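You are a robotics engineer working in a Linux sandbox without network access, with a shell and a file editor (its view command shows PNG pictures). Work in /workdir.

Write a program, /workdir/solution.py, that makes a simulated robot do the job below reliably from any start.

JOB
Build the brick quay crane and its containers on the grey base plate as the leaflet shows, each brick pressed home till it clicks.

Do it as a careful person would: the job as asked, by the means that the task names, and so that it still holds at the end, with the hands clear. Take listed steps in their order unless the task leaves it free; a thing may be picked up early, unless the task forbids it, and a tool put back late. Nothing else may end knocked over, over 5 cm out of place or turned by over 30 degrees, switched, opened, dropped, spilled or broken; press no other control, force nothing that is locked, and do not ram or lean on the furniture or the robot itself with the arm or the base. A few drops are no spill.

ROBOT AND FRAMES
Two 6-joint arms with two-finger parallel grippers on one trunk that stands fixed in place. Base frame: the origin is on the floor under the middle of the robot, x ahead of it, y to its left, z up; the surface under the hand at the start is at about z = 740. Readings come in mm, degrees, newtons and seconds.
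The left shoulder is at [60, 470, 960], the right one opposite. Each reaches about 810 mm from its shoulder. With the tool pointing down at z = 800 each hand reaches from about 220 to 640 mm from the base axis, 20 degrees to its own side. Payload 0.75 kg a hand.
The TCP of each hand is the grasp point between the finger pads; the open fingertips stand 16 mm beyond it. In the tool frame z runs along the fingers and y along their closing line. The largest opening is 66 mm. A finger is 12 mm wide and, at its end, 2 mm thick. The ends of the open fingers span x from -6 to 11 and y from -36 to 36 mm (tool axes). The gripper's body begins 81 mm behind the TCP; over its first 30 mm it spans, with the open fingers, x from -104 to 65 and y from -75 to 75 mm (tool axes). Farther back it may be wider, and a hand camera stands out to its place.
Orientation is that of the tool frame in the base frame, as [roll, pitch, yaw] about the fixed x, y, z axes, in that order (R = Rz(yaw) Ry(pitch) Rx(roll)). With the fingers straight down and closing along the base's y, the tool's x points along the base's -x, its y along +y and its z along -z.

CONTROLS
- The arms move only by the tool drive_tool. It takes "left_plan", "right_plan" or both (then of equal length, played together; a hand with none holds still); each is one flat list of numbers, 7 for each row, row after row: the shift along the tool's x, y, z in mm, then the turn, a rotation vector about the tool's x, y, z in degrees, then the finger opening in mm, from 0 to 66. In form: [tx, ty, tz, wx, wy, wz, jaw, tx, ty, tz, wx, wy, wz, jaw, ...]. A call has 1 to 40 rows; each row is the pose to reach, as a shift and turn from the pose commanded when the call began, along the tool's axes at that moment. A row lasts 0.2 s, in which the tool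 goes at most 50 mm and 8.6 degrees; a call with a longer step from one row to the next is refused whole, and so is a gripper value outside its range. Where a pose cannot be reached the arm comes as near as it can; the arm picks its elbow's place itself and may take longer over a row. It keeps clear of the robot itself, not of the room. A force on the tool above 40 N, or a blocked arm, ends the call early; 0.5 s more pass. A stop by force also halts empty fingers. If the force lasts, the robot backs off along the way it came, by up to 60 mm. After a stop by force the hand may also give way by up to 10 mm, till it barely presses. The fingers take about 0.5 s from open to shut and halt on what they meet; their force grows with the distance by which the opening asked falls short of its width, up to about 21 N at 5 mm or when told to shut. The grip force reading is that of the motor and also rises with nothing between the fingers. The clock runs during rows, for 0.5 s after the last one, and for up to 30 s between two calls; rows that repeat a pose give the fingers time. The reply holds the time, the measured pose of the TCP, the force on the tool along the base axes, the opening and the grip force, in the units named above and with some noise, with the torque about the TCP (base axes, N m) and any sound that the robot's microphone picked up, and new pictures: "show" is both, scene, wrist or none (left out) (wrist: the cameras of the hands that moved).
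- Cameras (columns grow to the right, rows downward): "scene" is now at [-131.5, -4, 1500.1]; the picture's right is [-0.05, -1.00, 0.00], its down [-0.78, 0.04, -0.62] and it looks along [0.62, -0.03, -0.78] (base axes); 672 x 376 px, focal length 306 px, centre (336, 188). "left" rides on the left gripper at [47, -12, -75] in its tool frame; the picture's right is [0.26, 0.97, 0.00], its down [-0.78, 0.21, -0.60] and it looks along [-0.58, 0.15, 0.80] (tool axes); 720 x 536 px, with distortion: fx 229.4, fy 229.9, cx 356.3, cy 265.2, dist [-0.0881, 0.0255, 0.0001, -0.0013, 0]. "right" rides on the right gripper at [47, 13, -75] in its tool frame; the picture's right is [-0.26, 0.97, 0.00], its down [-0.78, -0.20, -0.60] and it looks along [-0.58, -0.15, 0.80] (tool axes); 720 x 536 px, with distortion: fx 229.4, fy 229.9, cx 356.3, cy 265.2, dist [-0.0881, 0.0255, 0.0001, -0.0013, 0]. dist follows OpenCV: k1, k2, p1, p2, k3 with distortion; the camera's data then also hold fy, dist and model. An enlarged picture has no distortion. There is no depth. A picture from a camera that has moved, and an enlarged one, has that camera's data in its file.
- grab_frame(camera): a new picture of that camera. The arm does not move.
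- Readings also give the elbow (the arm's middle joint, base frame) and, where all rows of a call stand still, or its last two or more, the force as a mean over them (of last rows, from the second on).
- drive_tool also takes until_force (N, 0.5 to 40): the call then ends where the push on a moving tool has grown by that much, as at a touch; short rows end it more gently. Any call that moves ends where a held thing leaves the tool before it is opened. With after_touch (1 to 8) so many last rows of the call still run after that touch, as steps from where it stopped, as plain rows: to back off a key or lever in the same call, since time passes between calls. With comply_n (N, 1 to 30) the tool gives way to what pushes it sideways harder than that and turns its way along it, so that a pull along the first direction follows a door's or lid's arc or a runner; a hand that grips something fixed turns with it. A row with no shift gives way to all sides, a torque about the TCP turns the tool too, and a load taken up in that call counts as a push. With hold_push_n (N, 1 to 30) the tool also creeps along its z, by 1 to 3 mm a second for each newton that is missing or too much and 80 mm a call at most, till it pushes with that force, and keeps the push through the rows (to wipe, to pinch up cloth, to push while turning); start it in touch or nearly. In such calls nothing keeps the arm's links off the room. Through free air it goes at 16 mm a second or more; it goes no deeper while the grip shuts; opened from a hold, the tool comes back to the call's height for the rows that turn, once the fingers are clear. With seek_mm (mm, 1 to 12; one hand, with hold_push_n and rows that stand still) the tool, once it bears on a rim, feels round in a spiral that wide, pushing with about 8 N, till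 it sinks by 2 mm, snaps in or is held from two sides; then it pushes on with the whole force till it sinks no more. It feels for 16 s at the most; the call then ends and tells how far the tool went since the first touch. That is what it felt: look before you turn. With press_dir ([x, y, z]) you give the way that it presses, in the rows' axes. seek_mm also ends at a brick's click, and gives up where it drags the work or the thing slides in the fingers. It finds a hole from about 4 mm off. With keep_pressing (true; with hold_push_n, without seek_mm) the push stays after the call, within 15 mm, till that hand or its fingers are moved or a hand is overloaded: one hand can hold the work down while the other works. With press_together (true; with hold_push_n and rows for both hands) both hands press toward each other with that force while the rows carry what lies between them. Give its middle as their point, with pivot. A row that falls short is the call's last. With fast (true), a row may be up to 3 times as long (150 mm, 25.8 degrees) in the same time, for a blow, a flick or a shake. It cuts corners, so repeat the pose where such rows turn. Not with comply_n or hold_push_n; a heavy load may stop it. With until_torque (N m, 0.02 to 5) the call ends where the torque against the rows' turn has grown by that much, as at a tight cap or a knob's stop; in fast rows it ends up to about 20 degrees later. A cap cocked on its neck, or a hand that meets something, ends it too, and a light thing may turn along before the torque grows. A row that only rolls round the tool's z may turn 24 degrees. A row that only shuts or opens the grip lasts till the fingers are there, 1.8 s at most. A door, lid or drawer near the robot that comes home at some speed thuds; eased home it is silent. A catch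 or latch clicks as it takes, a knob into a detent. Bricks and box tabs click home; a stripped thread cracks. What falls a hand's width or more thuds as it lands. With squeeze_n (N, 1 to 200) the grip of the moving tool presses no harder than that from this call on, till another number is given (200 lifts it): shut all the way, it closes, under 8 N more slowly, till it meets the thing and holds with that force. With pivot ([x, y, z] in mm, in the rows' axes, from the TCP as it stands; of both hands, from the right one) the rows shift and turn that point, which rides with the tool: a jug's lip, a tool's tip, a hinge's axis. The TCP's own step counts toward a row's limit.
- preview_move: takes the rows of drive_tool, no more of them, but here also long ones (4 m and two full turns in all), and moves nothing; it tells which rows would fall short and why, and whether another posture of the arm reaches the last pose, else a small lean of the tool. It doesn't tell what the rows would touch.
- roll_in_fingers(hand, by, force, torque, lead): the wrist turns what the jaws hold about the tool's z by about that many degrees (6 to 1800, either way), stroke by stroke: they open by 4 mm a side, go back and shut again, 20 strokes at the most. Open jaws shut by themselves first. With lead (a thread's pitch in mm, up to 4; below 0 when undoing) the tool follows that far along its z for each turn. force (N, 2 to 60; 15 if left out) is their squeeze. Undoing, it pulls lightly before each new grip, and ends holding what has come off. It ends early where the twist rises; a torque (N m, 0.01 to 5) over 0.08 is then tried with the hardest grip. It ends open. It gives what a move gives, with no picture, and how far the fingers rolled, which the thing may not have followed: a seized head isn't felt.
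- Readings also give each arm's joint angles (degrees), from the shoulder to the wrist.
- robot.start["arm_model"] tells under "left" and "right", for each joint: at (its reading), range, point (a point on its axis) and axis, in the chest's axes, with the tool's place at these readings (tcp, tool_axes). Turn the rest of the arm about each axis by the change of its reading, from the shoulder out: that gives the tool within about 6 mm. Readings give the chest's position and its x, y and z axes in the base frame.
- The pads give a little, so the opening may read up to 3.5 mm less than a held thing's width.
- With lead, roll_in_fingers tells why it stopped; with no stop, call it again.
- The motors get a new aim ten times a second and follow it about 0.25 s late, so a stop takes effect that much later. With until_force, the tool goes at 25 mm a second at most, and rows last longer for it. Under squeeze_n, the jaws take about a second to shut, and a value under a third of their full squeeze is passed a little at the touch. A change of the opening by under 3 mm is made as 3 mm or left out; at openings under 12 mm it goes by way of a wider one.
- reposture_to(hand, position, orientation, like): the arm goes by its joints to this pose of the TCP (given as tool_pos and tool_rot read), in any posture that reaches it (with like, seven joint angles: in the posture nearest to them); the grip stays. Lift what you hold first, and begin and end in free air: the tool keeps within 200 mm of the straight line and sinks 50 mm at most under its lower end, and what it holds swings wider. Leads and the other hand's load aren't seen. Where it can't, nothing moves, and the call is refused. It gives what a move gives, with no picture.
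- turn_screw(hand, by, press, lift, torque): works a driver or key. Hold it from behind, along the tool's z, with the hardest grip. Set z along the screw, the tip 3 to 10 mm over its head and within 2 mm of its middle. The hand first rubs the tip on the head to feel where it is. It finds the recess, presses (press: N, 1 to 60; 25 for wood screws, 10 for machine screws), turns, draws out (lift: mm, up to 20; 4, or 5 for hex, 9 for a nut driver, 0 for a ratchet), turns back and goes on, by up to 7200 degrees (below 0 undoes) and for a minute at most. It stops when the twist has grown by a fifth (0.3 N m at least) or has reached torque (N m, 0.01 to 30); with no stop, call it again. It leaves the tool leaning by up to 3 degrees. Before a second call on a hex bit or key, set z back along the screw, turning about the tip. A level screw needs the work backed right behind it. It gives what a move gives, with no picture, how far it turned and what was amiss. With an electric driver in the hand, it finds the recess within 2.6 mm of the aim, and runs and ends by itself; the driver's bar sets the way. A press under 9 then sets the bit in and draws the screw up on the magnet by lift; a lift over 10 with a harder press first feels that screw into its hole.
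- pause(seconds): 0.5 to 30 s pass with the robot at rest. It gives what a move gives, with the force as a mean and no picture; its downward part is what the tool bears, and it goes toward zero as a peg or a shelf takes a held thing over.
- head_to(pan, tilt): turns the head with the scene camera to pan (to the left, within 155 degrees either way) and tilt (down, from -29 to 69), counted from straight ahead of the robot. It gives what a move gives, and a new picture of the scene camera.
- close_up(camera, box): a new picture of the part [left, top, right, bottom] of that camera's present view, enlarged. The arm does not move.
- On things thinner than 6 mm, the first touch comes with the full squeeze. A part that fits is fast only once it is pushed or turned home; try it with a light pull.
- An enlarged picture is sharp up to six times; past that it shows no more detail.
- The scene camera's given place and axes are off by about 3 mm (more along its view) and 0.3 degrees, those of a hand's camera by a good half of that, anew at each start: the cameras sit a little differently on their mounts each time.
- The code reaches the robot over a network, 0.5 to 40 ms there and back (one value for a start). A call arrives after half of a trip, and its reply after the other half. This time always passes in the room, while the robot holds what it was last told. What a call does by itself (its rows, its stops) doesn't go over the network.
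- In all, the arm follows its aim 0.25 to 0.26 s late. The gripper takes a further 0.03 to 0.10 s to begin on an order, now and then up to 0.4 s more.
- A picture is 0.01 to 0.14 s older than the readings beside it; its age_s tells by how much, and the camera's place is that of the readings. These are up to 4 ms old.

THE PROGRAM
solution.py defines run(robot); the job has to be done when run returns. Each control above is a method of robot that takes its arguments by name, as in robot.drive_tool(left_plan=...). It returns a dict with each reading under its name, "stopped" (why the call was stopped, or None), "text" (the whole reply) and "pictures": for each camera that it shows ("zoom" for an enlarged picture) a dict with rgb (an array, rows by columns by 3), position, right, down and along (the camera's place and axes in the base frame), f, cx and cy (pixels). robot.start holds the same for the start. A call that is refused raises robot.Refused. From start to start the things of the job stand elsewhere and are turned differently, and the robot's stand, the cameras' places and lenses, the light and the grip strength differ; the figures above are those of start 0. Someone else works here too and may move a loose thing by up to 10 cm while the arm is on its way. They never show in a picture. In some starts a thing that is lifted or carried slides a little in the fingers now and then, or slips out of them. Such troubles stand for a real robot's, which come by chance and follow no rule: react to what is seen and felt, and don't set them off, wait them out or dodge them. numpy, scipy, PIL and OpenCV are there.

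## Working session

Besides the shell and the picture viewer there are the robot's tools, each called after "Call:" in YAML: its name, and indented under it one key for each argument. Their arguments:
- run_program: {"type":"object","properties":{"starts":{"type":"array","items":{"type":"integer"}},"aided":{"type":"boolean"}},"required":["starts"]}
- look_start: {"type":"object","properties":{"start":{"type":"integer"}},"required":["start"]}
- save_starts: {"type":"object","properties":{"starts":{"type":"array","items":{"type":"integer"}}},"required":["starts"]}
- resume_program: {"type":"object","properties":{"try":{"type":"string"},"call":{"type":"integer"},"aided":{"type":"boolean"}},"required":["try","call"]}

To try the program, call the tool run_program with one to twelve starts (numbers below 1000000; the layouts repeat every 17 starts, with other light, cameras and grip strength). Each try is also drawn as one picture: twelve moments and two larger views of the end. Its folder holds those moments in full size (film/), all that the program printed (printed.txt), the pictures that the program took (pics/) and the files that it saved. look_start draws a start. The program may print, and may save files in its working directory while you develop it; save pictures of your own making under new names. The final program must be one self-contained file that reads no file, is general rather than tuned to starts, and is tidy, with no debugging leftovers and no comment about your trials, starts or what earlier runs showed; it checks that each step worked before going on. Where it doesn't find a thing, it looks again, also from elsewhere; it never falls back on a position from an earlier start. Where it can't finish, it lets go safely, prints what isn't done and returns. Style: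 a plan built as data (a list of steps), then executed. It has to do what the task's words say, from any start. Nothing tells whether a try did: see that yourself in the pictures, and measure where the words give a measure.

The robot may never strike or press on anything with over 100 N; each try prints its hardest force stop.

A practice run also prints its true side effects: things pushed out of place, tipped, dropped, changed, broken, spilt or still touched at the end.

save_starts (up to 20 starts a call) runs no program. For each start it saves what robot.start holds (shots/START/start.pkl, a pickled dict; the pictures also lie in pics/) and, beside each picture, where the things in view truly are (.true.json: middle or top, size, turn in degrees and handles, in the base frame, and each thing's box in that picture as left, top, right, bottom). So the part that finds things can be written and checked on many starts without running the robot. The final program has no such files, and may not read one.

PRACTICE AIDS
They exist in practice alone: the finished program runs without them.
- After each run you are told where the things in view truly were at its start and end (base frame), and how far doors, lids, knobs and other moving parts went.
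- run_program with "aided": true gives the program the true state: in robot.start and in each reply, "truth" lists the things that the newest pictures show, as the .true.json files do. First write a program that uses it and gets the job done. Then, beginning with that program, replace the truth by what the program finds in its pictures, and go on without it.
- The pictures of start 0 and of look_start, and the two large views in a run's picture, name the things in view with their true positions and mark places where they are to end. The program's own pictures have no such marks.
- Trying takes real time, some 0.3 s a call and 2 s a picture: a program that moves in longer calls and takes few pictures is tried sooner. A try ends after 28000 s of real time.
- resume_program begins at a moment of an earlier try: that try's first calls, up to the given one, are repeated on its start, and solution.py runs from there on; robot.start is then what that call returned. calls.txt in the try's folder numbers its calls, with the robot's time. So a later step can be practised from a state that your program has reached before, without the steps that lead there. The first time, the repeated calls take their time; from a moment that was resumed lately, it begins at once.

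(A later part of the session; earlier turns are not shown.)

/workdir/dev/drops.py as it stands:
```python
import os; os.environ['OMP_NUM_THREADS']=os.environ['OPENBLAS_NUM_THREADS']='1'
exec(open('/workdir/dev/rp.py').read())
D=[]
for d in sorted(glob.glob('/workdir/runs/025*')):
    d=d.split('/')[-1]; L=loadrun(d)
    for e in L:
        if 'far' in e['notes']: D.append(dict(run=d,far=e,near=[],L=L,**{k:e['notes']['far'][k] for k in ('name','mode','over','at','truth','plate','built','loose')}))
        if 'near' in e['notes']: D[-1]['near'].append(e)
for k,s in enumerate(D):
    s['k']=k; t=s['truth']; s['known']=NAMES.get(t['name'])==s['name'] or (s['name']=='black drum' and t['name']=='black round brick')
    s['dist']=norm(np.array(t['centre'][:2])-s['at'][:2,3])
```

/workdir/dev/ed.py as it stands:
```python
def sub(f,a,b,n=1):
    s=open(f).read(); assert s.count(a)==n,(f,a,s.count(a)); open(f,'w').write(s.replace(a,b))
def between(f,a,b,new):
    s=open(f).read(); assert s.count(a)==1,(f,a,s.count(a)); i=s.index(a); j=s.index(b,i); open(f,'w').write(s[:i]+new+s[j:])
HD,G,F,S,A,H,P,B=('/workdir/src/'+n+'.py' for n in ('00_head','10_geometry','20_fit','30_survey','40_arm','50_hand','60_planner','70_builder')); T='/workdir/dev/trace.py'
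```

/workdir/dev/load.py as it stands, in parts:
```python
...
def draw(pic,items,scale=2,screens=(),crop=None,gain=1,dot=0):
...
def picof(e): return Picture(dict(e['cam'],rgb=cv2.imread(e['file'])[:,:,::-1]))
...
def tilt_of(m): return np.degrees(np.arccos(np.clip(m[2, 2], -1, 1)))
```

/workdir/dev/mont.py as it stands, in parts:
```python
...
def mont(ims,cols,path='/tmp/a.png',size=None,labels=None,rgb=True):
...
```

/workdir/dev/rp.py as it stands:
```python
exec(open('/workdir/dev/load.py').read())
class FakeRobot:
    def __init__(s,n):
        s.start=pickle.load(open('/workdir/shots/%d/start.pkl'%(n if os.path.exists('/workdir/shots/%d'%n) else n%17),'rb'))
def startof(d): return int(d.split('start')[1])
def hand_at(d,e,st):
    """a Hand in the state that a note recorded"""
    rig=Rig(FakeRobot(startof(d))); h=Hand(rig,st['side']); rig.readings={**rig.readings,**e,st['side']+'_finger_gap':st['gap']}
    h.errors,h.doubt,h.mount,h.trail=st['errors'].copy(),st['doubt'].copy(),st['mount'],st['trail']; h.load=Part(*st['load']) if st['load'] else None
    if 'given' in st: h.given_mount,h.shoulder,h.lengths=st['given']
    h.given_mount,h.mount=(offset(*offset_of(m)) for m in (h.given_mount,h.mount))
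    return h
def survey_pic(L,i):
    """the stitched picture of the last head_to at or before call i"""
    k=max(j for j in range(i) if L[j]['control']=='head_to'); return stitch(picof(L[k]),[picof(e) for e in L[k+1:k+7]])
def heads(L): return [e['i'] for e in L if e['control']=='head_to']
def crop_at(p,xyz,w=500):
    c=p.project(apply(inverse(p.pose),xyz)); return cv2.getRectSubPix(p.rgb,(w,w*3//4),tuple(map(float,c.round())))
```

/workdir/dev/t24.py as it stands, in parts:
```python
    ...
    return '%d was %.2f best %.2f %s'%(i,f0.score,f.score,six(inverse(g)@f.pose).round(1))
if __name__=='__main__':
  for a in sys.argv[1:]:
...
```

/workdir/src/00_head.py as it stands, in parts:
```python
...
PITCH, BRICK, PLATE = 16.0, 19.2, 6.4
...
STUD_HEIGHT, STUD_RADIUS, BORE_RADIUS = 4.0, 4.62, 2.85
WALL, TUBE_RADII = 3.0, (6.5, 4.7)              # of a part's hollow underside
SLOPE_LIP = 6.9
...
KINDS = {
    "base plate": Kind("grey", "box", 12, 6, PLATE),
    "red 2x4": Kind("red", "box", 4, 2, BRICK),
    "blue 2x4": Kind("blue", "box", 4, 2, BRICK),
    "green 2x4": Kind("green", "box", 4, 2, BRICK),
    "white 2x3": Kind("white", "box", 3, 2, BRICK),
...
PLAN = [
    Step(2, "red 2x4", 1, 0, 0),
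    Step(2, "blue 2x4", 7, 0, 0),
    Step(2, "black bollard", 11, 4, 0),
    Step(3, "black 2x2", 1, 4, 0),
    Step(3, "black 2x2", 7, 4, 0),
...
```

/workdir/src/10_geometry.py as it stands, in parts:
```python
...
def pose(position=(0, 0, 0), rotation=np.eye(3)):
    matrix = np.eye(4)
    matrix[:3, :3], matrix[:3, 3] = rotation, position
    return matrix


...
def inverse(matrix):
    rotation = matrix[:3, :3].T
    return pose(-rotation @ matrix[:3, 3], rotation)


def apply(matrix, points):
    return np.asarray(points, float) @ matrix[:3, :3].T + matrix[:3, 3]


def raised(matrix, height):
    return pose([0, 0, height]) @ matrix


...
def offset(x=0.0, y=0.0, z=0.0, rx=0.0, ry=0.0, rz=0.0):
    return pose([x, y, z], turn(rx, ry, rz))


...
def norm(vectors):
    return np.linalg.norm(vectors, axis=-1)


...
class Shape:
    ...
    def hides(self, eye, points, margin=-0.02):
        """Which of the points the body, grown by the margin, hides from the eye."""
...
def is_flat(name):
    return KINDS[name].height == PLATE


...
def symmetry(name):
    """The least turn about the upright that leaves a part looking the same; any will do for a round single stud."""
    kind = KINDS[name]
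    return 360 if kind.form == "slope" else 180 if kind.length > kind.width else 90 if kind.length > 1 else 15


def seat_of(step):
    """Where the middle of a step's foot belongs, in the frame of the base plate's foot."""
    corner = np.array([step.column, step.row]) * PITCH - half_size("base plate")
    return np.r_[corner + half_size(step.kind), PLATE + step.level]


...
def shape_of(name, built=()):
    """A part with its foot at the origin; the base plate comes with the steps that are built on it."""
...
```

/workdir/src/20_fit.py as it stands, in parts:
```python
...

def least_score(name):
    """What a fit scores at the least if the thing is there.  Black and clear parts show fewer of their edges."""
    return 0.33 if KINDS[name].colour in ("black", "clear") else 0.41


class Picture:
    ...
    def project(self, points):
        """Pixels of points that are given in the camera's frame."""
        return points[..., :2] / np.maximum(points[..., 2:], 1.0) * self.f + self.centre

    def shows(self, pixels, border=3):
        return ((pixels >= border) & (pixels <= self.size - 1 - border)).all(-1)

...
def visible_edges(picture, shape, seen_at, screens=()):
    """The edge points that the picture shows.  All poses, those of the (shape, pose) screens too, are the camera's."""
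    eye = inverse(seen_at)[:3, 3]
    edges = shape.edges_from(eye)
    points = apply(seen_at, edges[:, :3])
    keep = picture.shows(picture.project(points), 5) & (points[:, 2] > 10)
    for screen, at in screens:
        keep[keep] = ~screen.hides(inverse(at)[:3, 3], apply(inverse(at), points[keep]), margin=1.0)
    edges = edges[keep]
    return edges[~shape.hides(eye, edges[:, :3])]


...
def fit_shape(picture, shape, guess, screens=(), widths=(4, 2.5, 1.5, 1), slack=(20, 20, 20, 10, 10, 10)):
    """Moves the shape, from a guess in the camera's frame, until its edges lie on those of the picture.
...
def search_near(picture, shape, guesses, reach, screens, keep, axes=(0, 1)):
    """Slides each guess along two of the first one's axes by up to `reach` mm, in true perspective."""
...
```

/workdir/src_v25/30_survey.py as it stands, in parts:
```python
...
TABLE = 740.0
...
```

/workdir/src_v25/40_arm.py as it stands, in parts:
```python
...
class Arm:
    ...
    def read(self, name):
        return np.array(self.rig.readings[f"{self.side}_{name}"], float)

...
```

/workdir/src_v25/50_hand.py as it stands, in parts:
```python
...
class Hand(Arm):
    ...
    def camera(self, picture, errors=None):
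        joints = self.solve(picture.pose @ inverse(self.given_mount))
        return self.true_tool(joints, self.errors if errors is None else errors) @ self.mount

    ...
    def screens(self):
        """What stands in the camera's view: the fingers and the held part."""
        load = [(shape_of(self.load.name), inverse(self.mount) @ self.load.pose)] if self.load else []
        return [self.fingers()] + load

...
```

View /tmp/a.png

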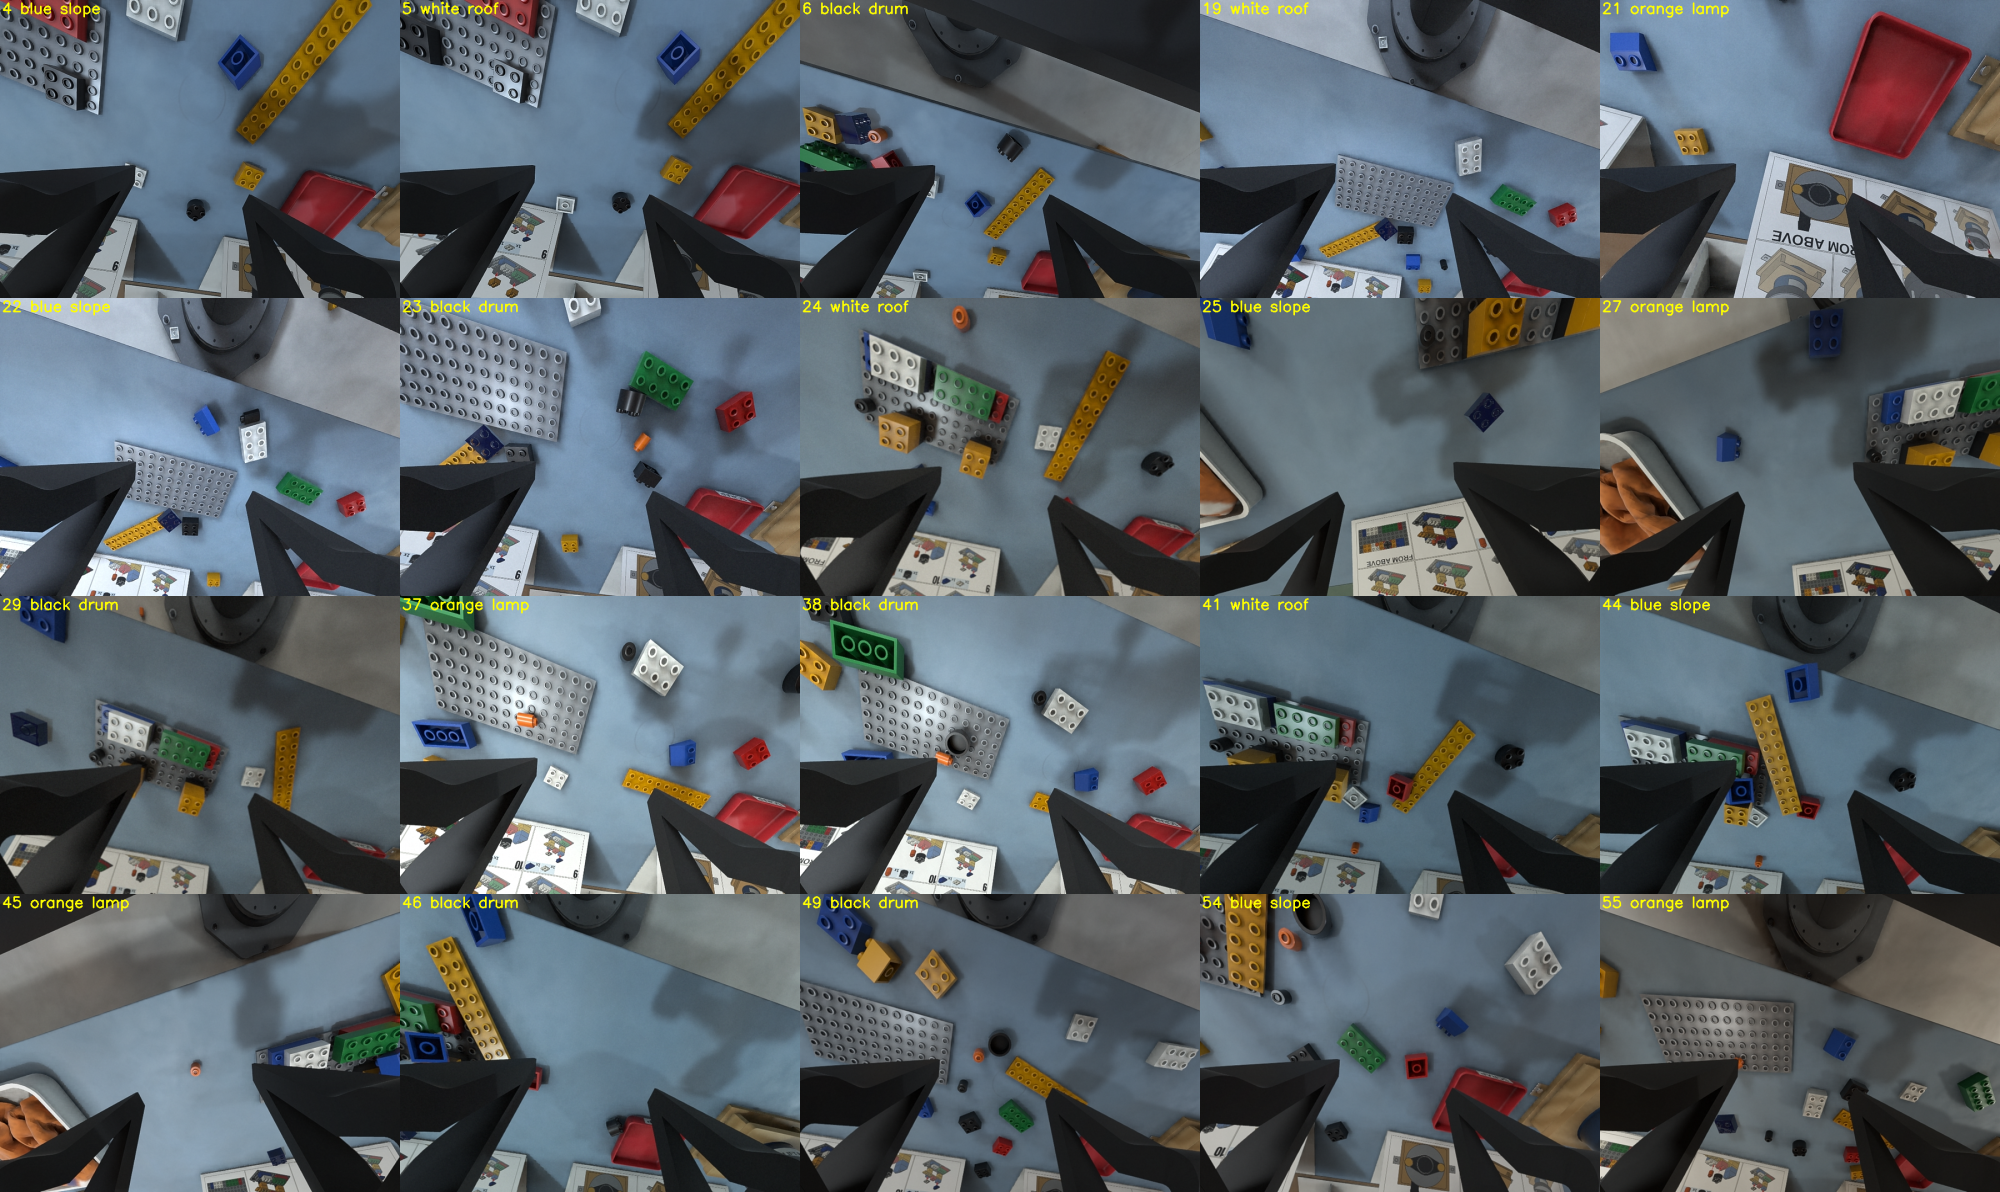

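```bash
cd /workdir && cat > /tmp/e.py <<'EOF'
exec(open('/workdir/dev/ed.py').read())
sub(HD,'WALL, TUBE_RADII = 3.0, (6.5, 4.7)              #','WALL, TUBE_RADII = 2.95, (6.5, 4.62)            #')
EOF
python3 /tmp/e.py; cat > dev/t26.py <<'EOF'
# general-attitude search on the near pictures of the drop dataset
exec(open('/workdir/dev/drops.py').read())
from multiprocessing import Pool
def middle(name): return shape_of(name).hulls[0].mean(0)
def resting(name, attitude):
    """The part turned like this, with its middle over the origin and its lowest point level with it."""
    at = attitude @ pose(-middle(name))
    return raised(at, -apply(at, shape_of(name).edges[:, :3])[:, 2].min())
@lru_cache(None)
def lying_poses(name,fine):
    step=min(fine/shape_of(name).length,15)
    sym=symmetry(name)
    faces=[(offset(),sym),(offset(rx=180),sym)]+[(offset(ry=90)@offset(rz=q),360) for q in range(0,sym,30 if KINDS[name].form=='round' else 90)]
    if KINDS[name].form=='slope': faces.append((offset(ry=-142),360))
    out=[]
    for face,span in faces:
        for yaw in np.arange(0,span,step):
            a=offset(rz=yaw)@face
            out+=[resting(name,a),raised(resting(name,a),PLATE+STUD_HEIGHT)]
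    return np.array(out)
def general(p,cam,name,spot,screens,fine=240,keep=30,rounds=(8,4),n=12):
    shape=shape_of(name); guesses=inverse(cam)@pose([*spot[:2],TABLE])@lying_poses(name,fine)
    finds=search_near(p,shape,guesses,12+shape.length/8,screens,keep)
    rng=np.random.default_rng(0); m=pose(middle(name))
    def refine(gs): return sorted((fit_shape(p,shape,g,screens,(5,3,2,1.2),(4,4,4,12,12,12)) for g in gs),key=lambda f:-f.worth)
    fits=refine(f.pose for f in finds)
    for spread in rounds:
        fits=sorted(fits[:3]+refine(f.pose@m@offset(0,0,0,*rng.normal(0,spread,3))@inverse(m) for f in fits[:3] for _ in range(n)),key=lambda f:-f.worth)
    return fits[0]
def job(a):
    s=D[a[0]]; e=s['near'][a[1]]; h=hand_at(s['run'],e,e['notes']['near']); p=picof(e); cam=h.camera(p); t0=time.time()
    spot=np.array(s['truth']['centre'])+np.random.default_rng(a[0]).normal(0,3,3)
    if not p.shows(p.project(apply(inverse(cam),spot)),20): return None
    sc=h.screens()+[(shape_of('base plate',tuple(PLAN[:s['built']])),inverse(cam)@s['plate'])]*0
    f=general(p,cam,s['name'],spot,sc); w=cam@f.pose
    c=apply(w,(0,0,(KINDS[s['name']].height+4)/2)); err=c-s['truth']['centre']; dt=tilt_of(w)-s['truth']['tilt']
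    im=cv2.resize(draw(p,[(shape_of(s['name']),f.pose,sc)],2,crop=1.6,gain=1.3),(300,300)); cv2.putText(im,'%d %.2f'%(a[0],f.score),(3,16),0,.6,(255,255,0),2)
    return a,s['name'],f.score,f.count,err,dt,time.time()-t0,im,s['truth']['tilt']
if __name__=='__main__':
    R=[r for r in Pool(2).map(job,[(s['k'],j) for s in D if s['known'] for j in range(len(s['near']))],1) if r]
    bad=[r for r in R if norm(r[4])>5 or abs(r[5])>5]
    for r in bad: print(r[0],r[1],'%.2f'%r[2],r[3],r[4].round(0),'tilt %d%+.0f'%(r[8],r[5]))
    good=[r for r in R if not any(r is b for b in bad)]
    print(len(R),'bad',len(bad),'time %.1f max %.1f'%(np.mean([r[6] for r in R]),max(r[6] for r in R)),'good scores',np.sort([r[2] for r in good])[:12])
    mont([r[7] for r in bad+sorted(good,key=lambda r:r[2])][:21],7,size=(280,280))
EOF
time python3 dev/t26.py
```

```text
Still running in the background as job /tmp/bash_jobs.1000/b12eba734b3f (pid 10221).
```

View /tmp/a.png

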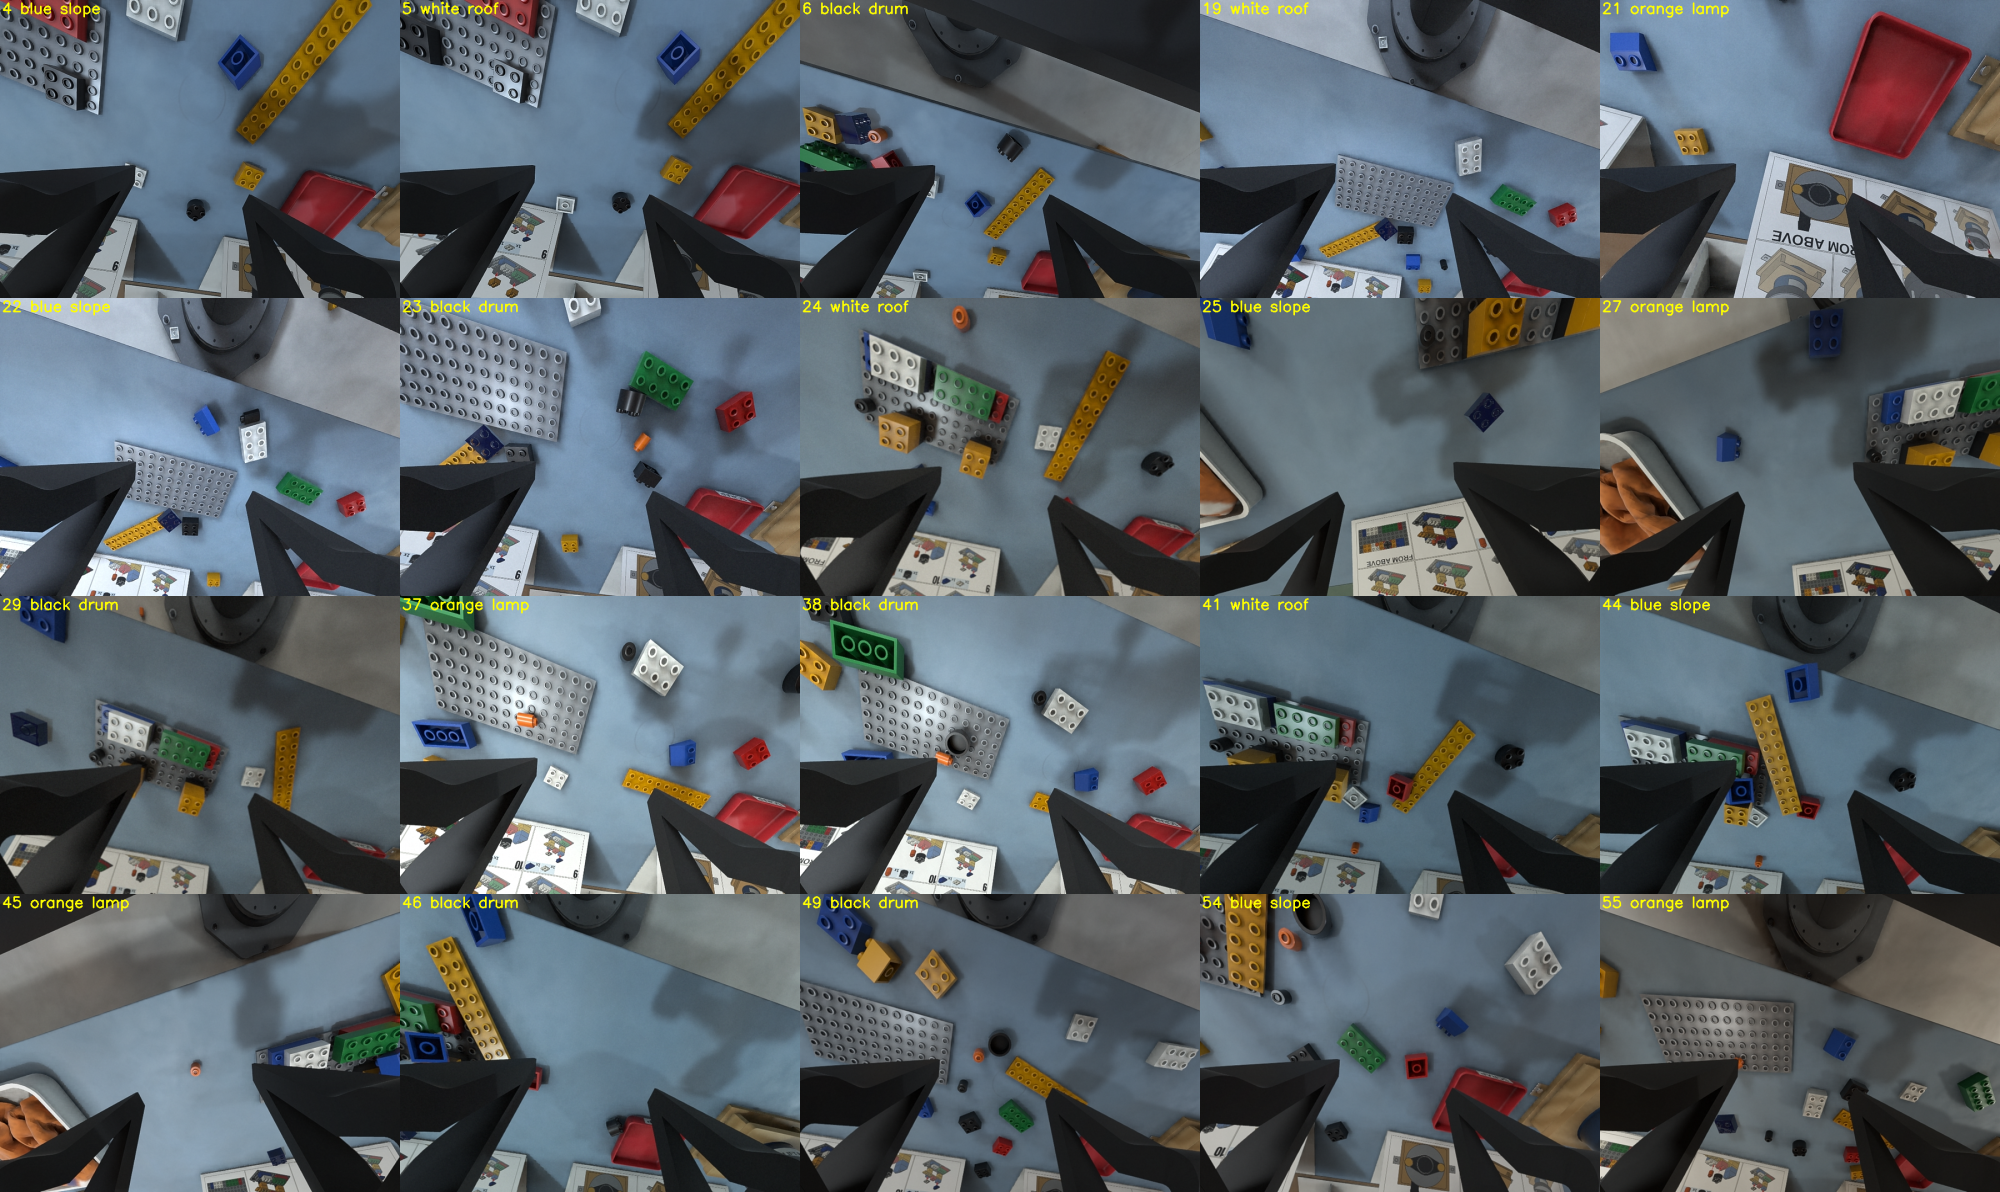

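```bash
cat /tmp/bash_jobs.1000/b12eba734b3f/std*
```

```text
real	12m15.712s
user	21m9.923s
sys	0m6.075s
(0, 0) yellow 2x2 0.81 287 [10. -3. -1.] tilt 90-8
(0, 1) yellow 2x2 0.85 288 [ 6. -2.  0.] tilt 90+0
(1, 0) red 2x2 0.81 253 [ 5. -1. -1.] tilt 90-0
(1, 1) red 2x2 0.84 289 [ 5. -1. -0.] tilt 90+0
(2, 0) clear 2x2 0.80 287 [ 8. -7. -4.] tilt 90+12
(2, 1) clear 2x2 0.83 287 [ 8. -2. -4.] tilt 90+0
(3, 0) green 2x4 0.71 369 [ 6. -1. -2.] tilt 90-0
(3, 1) green 2x4 0.85 523 [ 7. -1. -1.] tilt 90+5
(7, 0) white 2x3 0.87 315 [ 5. -1. -0.] tilt 0+0
(7, 1) white 2x3 0.94 305 [ 6. -1. -0.] tilt 0+0
(8, 0) yellow beam 0.91 1089 [ 5. -0. -0.] tilt 176-1
(8, 1) yellow beam 0.87 534 [-37.  28.  68.] tilt 176-88
(9, 0) blue 2x2 0.84 266 [ 6. -3. -0.] tilt 180-2
(9, 1) blue 2x2 0.77 266 [ 7. -3.  0.] tilt 180-4
(11, 0) blue 2x2 0.83 287 [-1. -4. -1.] tilt 90+6
(13, 1) white 2x3 0.83 404 [-0.  3.  4.] tilt 0+97
(14, 0) black 2x2 0.77 263 [ 3. -1.  0.] tilt 90-7
(15, 1) red 2x4 0.86 443 [-5. -2. 33.] tilt 0+89
(16, 0) red 2x2 0.88 288 [-1.  0. -8.] tilt 0+86
(17, 0) blue 2x4 0.81 492 [ 0.  6. 33.] tilt 0+93
(18, 0) clear 2x2 0.84 287 [  0.  -3. -12.] tilt 22+62
(18, 1) clear 2x2 0.63 266 [ 3. -2. -5.] tilt 22+136
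(26, 0) yellow beam 0.76 1176 [ 0. 11. 10.] tilt 0+87
(26, 1) yellow beam 0.80 1031 [10. -8. 13.] tilt 0+92
(28, 0) clear 2x2 0.75 287 [-2.  3. -5.] tilt 180-91
(28, 1) clear 2x2 0.87 287 [-2.  2. -2.] tilt 180-91
(31, 0) red 2x2 0.74 287 [-1. -2. -5.] tilt 0+88
(32, 1) red 2x4 0.80 523 [-7. -0. -5.] tilt 0+87
(35, 0) white 2x3 0.90 348 [-10.  -4.  29.] tilt 0+88
(35, 1) white 2x3 0.83 388 [-1. -7. 24.] tilt 0+92
(39, 0) clear 2x2 0.79 287 [-3.  9.  1.] tilt 0+90
(39, 1) clear 2x2 0.75 291 [-2.  1.  5.] tilt 0+91
(40, 0) red 2x2 0.92 266 [-2.  7. -0.] tilt 148-0
(40, 1) red 2x2 0.75 255 [-2.  2. -5.] tilt 148-63
(42, 0) yellow beam 0.85 889 [-3.  6. -0.] tilt 9+0
(42, 1) yellow beam 0.81 1138 [ 5. 23. -4.] tilt 9+84
(43, 0) blue 2x2 0.77 287 [-10.  12. -42.] tilt 141-52
(43, 1) blue 2x2 0.70 288 [ -9.   6. -38.] tilt 141-51
(48, 1) yellow 2x2 0.87 287 [-5.  5. -6.] tilt 0+90
(51, 1) red 2x4 0.67 497 [3. 8. 1.] tilt 90-3
(52, 0) yellow beam 0.83 1066 [ 6. 14.  0.] tilt 16+78
(52, 1) yellow beam 0.78 1114 [-1. -8.  2.] tilt 16+71
(57, 0) red 2x2 0.54 78 [-12.  15.  12.] tilt 0+81
(59, 0) blue 2x4 0.83 493 [ 0.  5. 20.] tilt 0+88
(61, 1) blue 2x2 0.70 287 [-6.  1.  4.] tilt 0+89
(63, 0) clear 2x2 0.74 287 [-4.  2. 14.] tilt 0+89
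(63, 1) clear 2x2 0.78 287 [-3.  3. 11.] tilt 0+92
(67, 1) red 2x4 0.89 493 [-14.   5.  14.] tilt 180-88
(68, 0) black bollard 0.75 114 [-4.  5.  8.] tilt 90+3
(69, 0) green 2x4 0.83 443 [-17.   5.  19.] tilt 0+91
(69, 1) green 2x4 0.80 401 [-5.  0. -0.] tilt 0+0
(71, 1) red 2x4 0.82 523 [-7.  1.  5.] tilt 0+92
(72, 0) black 2x2 0.84 287 [-2.  3. -8.] tilt 0+86
(75, 0) red 2x2 0.96 74 [ 5. -0. -7.] tilt 180-1
(77, 0) clear 2x2 0.77 287 [-3.  5. 14.] tilt 0+85
(77, 1) clear 2x2 0.72 257 [-6.  0.  5.] tilt 0+89
(79, 1) yellow beam 0.75 1158 [-10.  -3.   9.] tilt 0+84
(82, 0) white 2x3 0.92 390 [-1. -1. 24.] tilt 180-88
(82, 1) white 2x3 0.87 388 [ 0. -2. 23.] tilt 180-88
109 bad 59 time 13.4 max 69.6 good scores [0.61 0.63 0.67 0.7  0.7  0.71 0.72 0.72 0.75 0.76 0.79 0.8 ]
```

View /tmp/a.png

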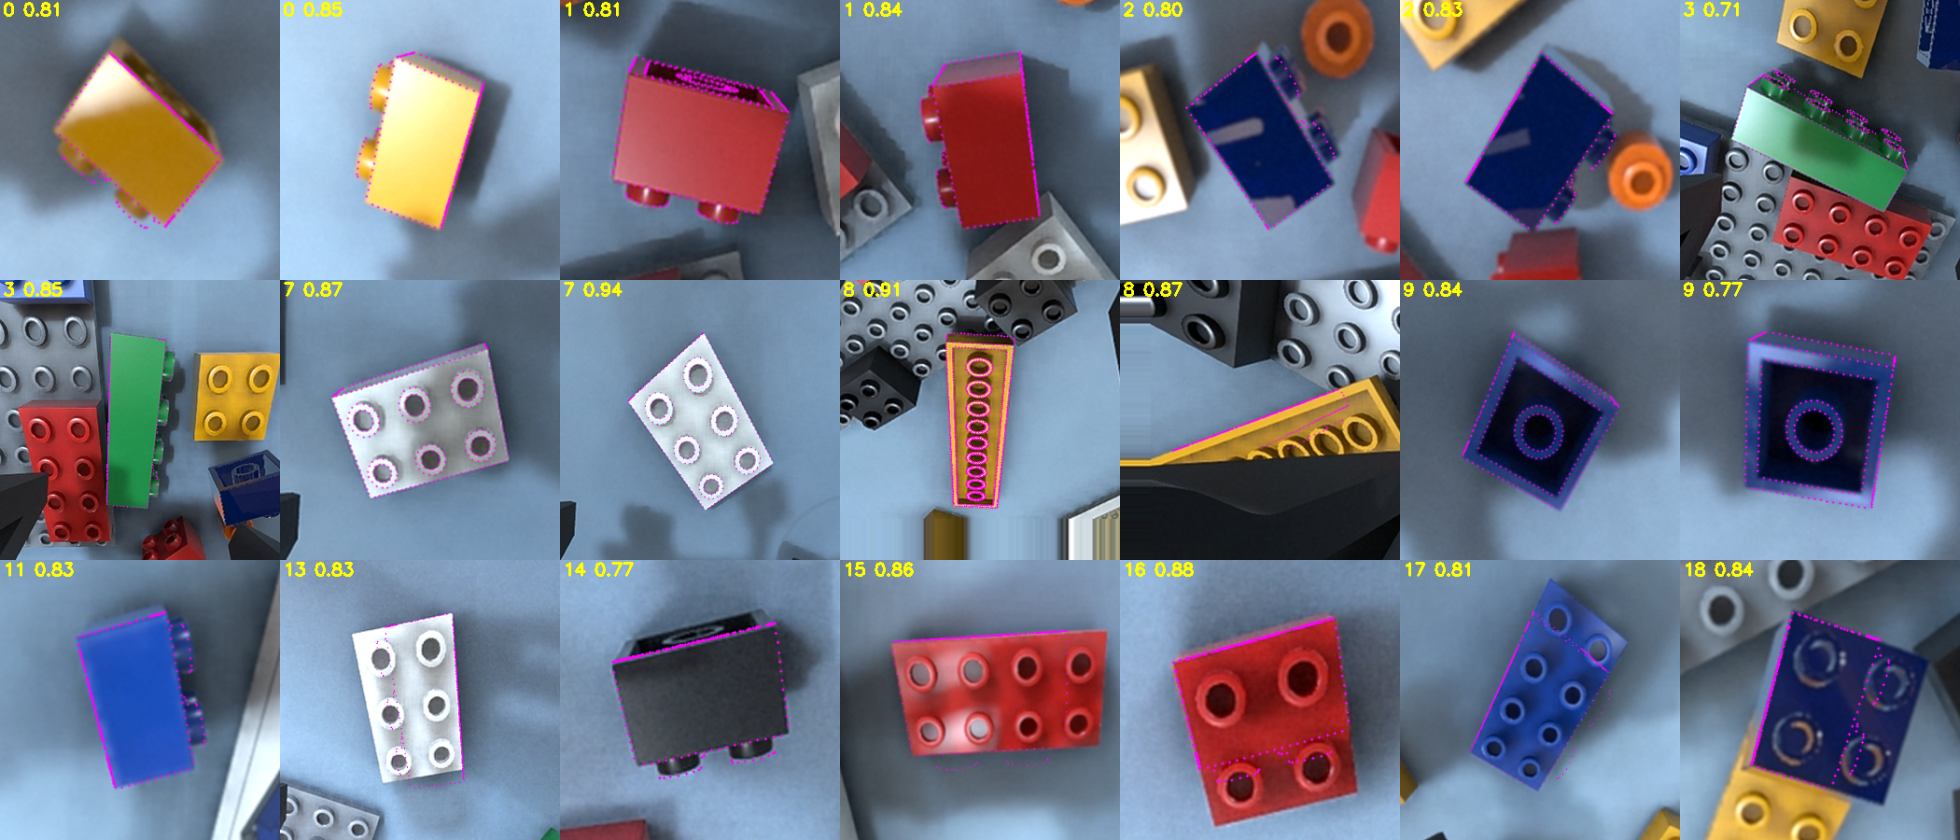

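```bash
cd /workdir && cat > /tmp/e.py <<'EOF'
exec(open('/workdir/dev/ed.py').read())
sub(F,'''    edges = edges[keep]
    return edges[~shape.hides(eye, edges[:, :3])]
''','''    keep[keep] = ~shape.hides(eye, edges[keep, :3])
    if eye[2] < STEEP * norm(eye):              # seen from the side, points crowd on each other and count only once
        cells = np.round(points[keep, :2] / points[keep, 2:] * seen_at[2, 3] / 1.5) @ (1, 1j)
        return edges[keep][np.sort(np.unique(cells, return_index=True)[1])]
    return edges[keep]
''')
sub(F,'''def least_score(name):''','''STEEP=0.4
def least_score(name):''')
f='/workdir/dev/t26.py'
sub(f,"for q in range(0,sym,30 if KINDS[name].form=='round' else 90)]","for q in range(0,sym*(not is_flat(name)),30 if KINDS[name].form=='round' else 90)]")
sub(f,"err=c-s['truth']['centre'];","err=c-s['truth']['centre']-OFF[s['run']];")
sub(f,"spot=np.array(s['truth']['centre'])+","spot=OFF[s['run']]+np.array(s['truth']['centre'])+")
sub(f,"def job(a):","""OFF={}
for s in D:
    e=[e for e in s['L'] if 'survey' in e['notes']][0]; t=[t for x in s['L'][:12] for t in x.get('truth',[]) if 'base plate' in t['name']][0]
    OFF[s['run']]=(e['notes']['survey']['plate'][:3,3]-t['centre'])*(1,1,0)
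def job(a):""")
sub(f,"for j in range(len(s['near']))]","for j in range(len(s['near'])) if (s['k']+j)%2==int(sys.argv[1])]")
EOF
python3 /tmp/e.py; time python3 dev/t26.py 0
```

```text
(18, 0) clear 2x2 0.65 188 [ 1.  1. -5.] tilt 22-4
(43, 1) blue 2x2 0.53 224 [ -0.   1. -24.] tilt 141+16
(62, 0) black 2x2 0.70 115 [ 2. -3. -5.] tilt 90+1
(63, 1) clear 2x2 0.68 229 [ 3. -1. -3.] tilt 0+13
(68, 0) black bollard 0.77 110 [-1.  7.  7.] tilt 90-3
55 bad 5 time 7.2 max 22.1 good scores [0.66 0.67 0.67 0.7  0.71 0.71 0.71 0.72 0.73 0.73 0.74 0.75]
real	3m24.457s
user	6m31.534s
sys	0m2.503s
```

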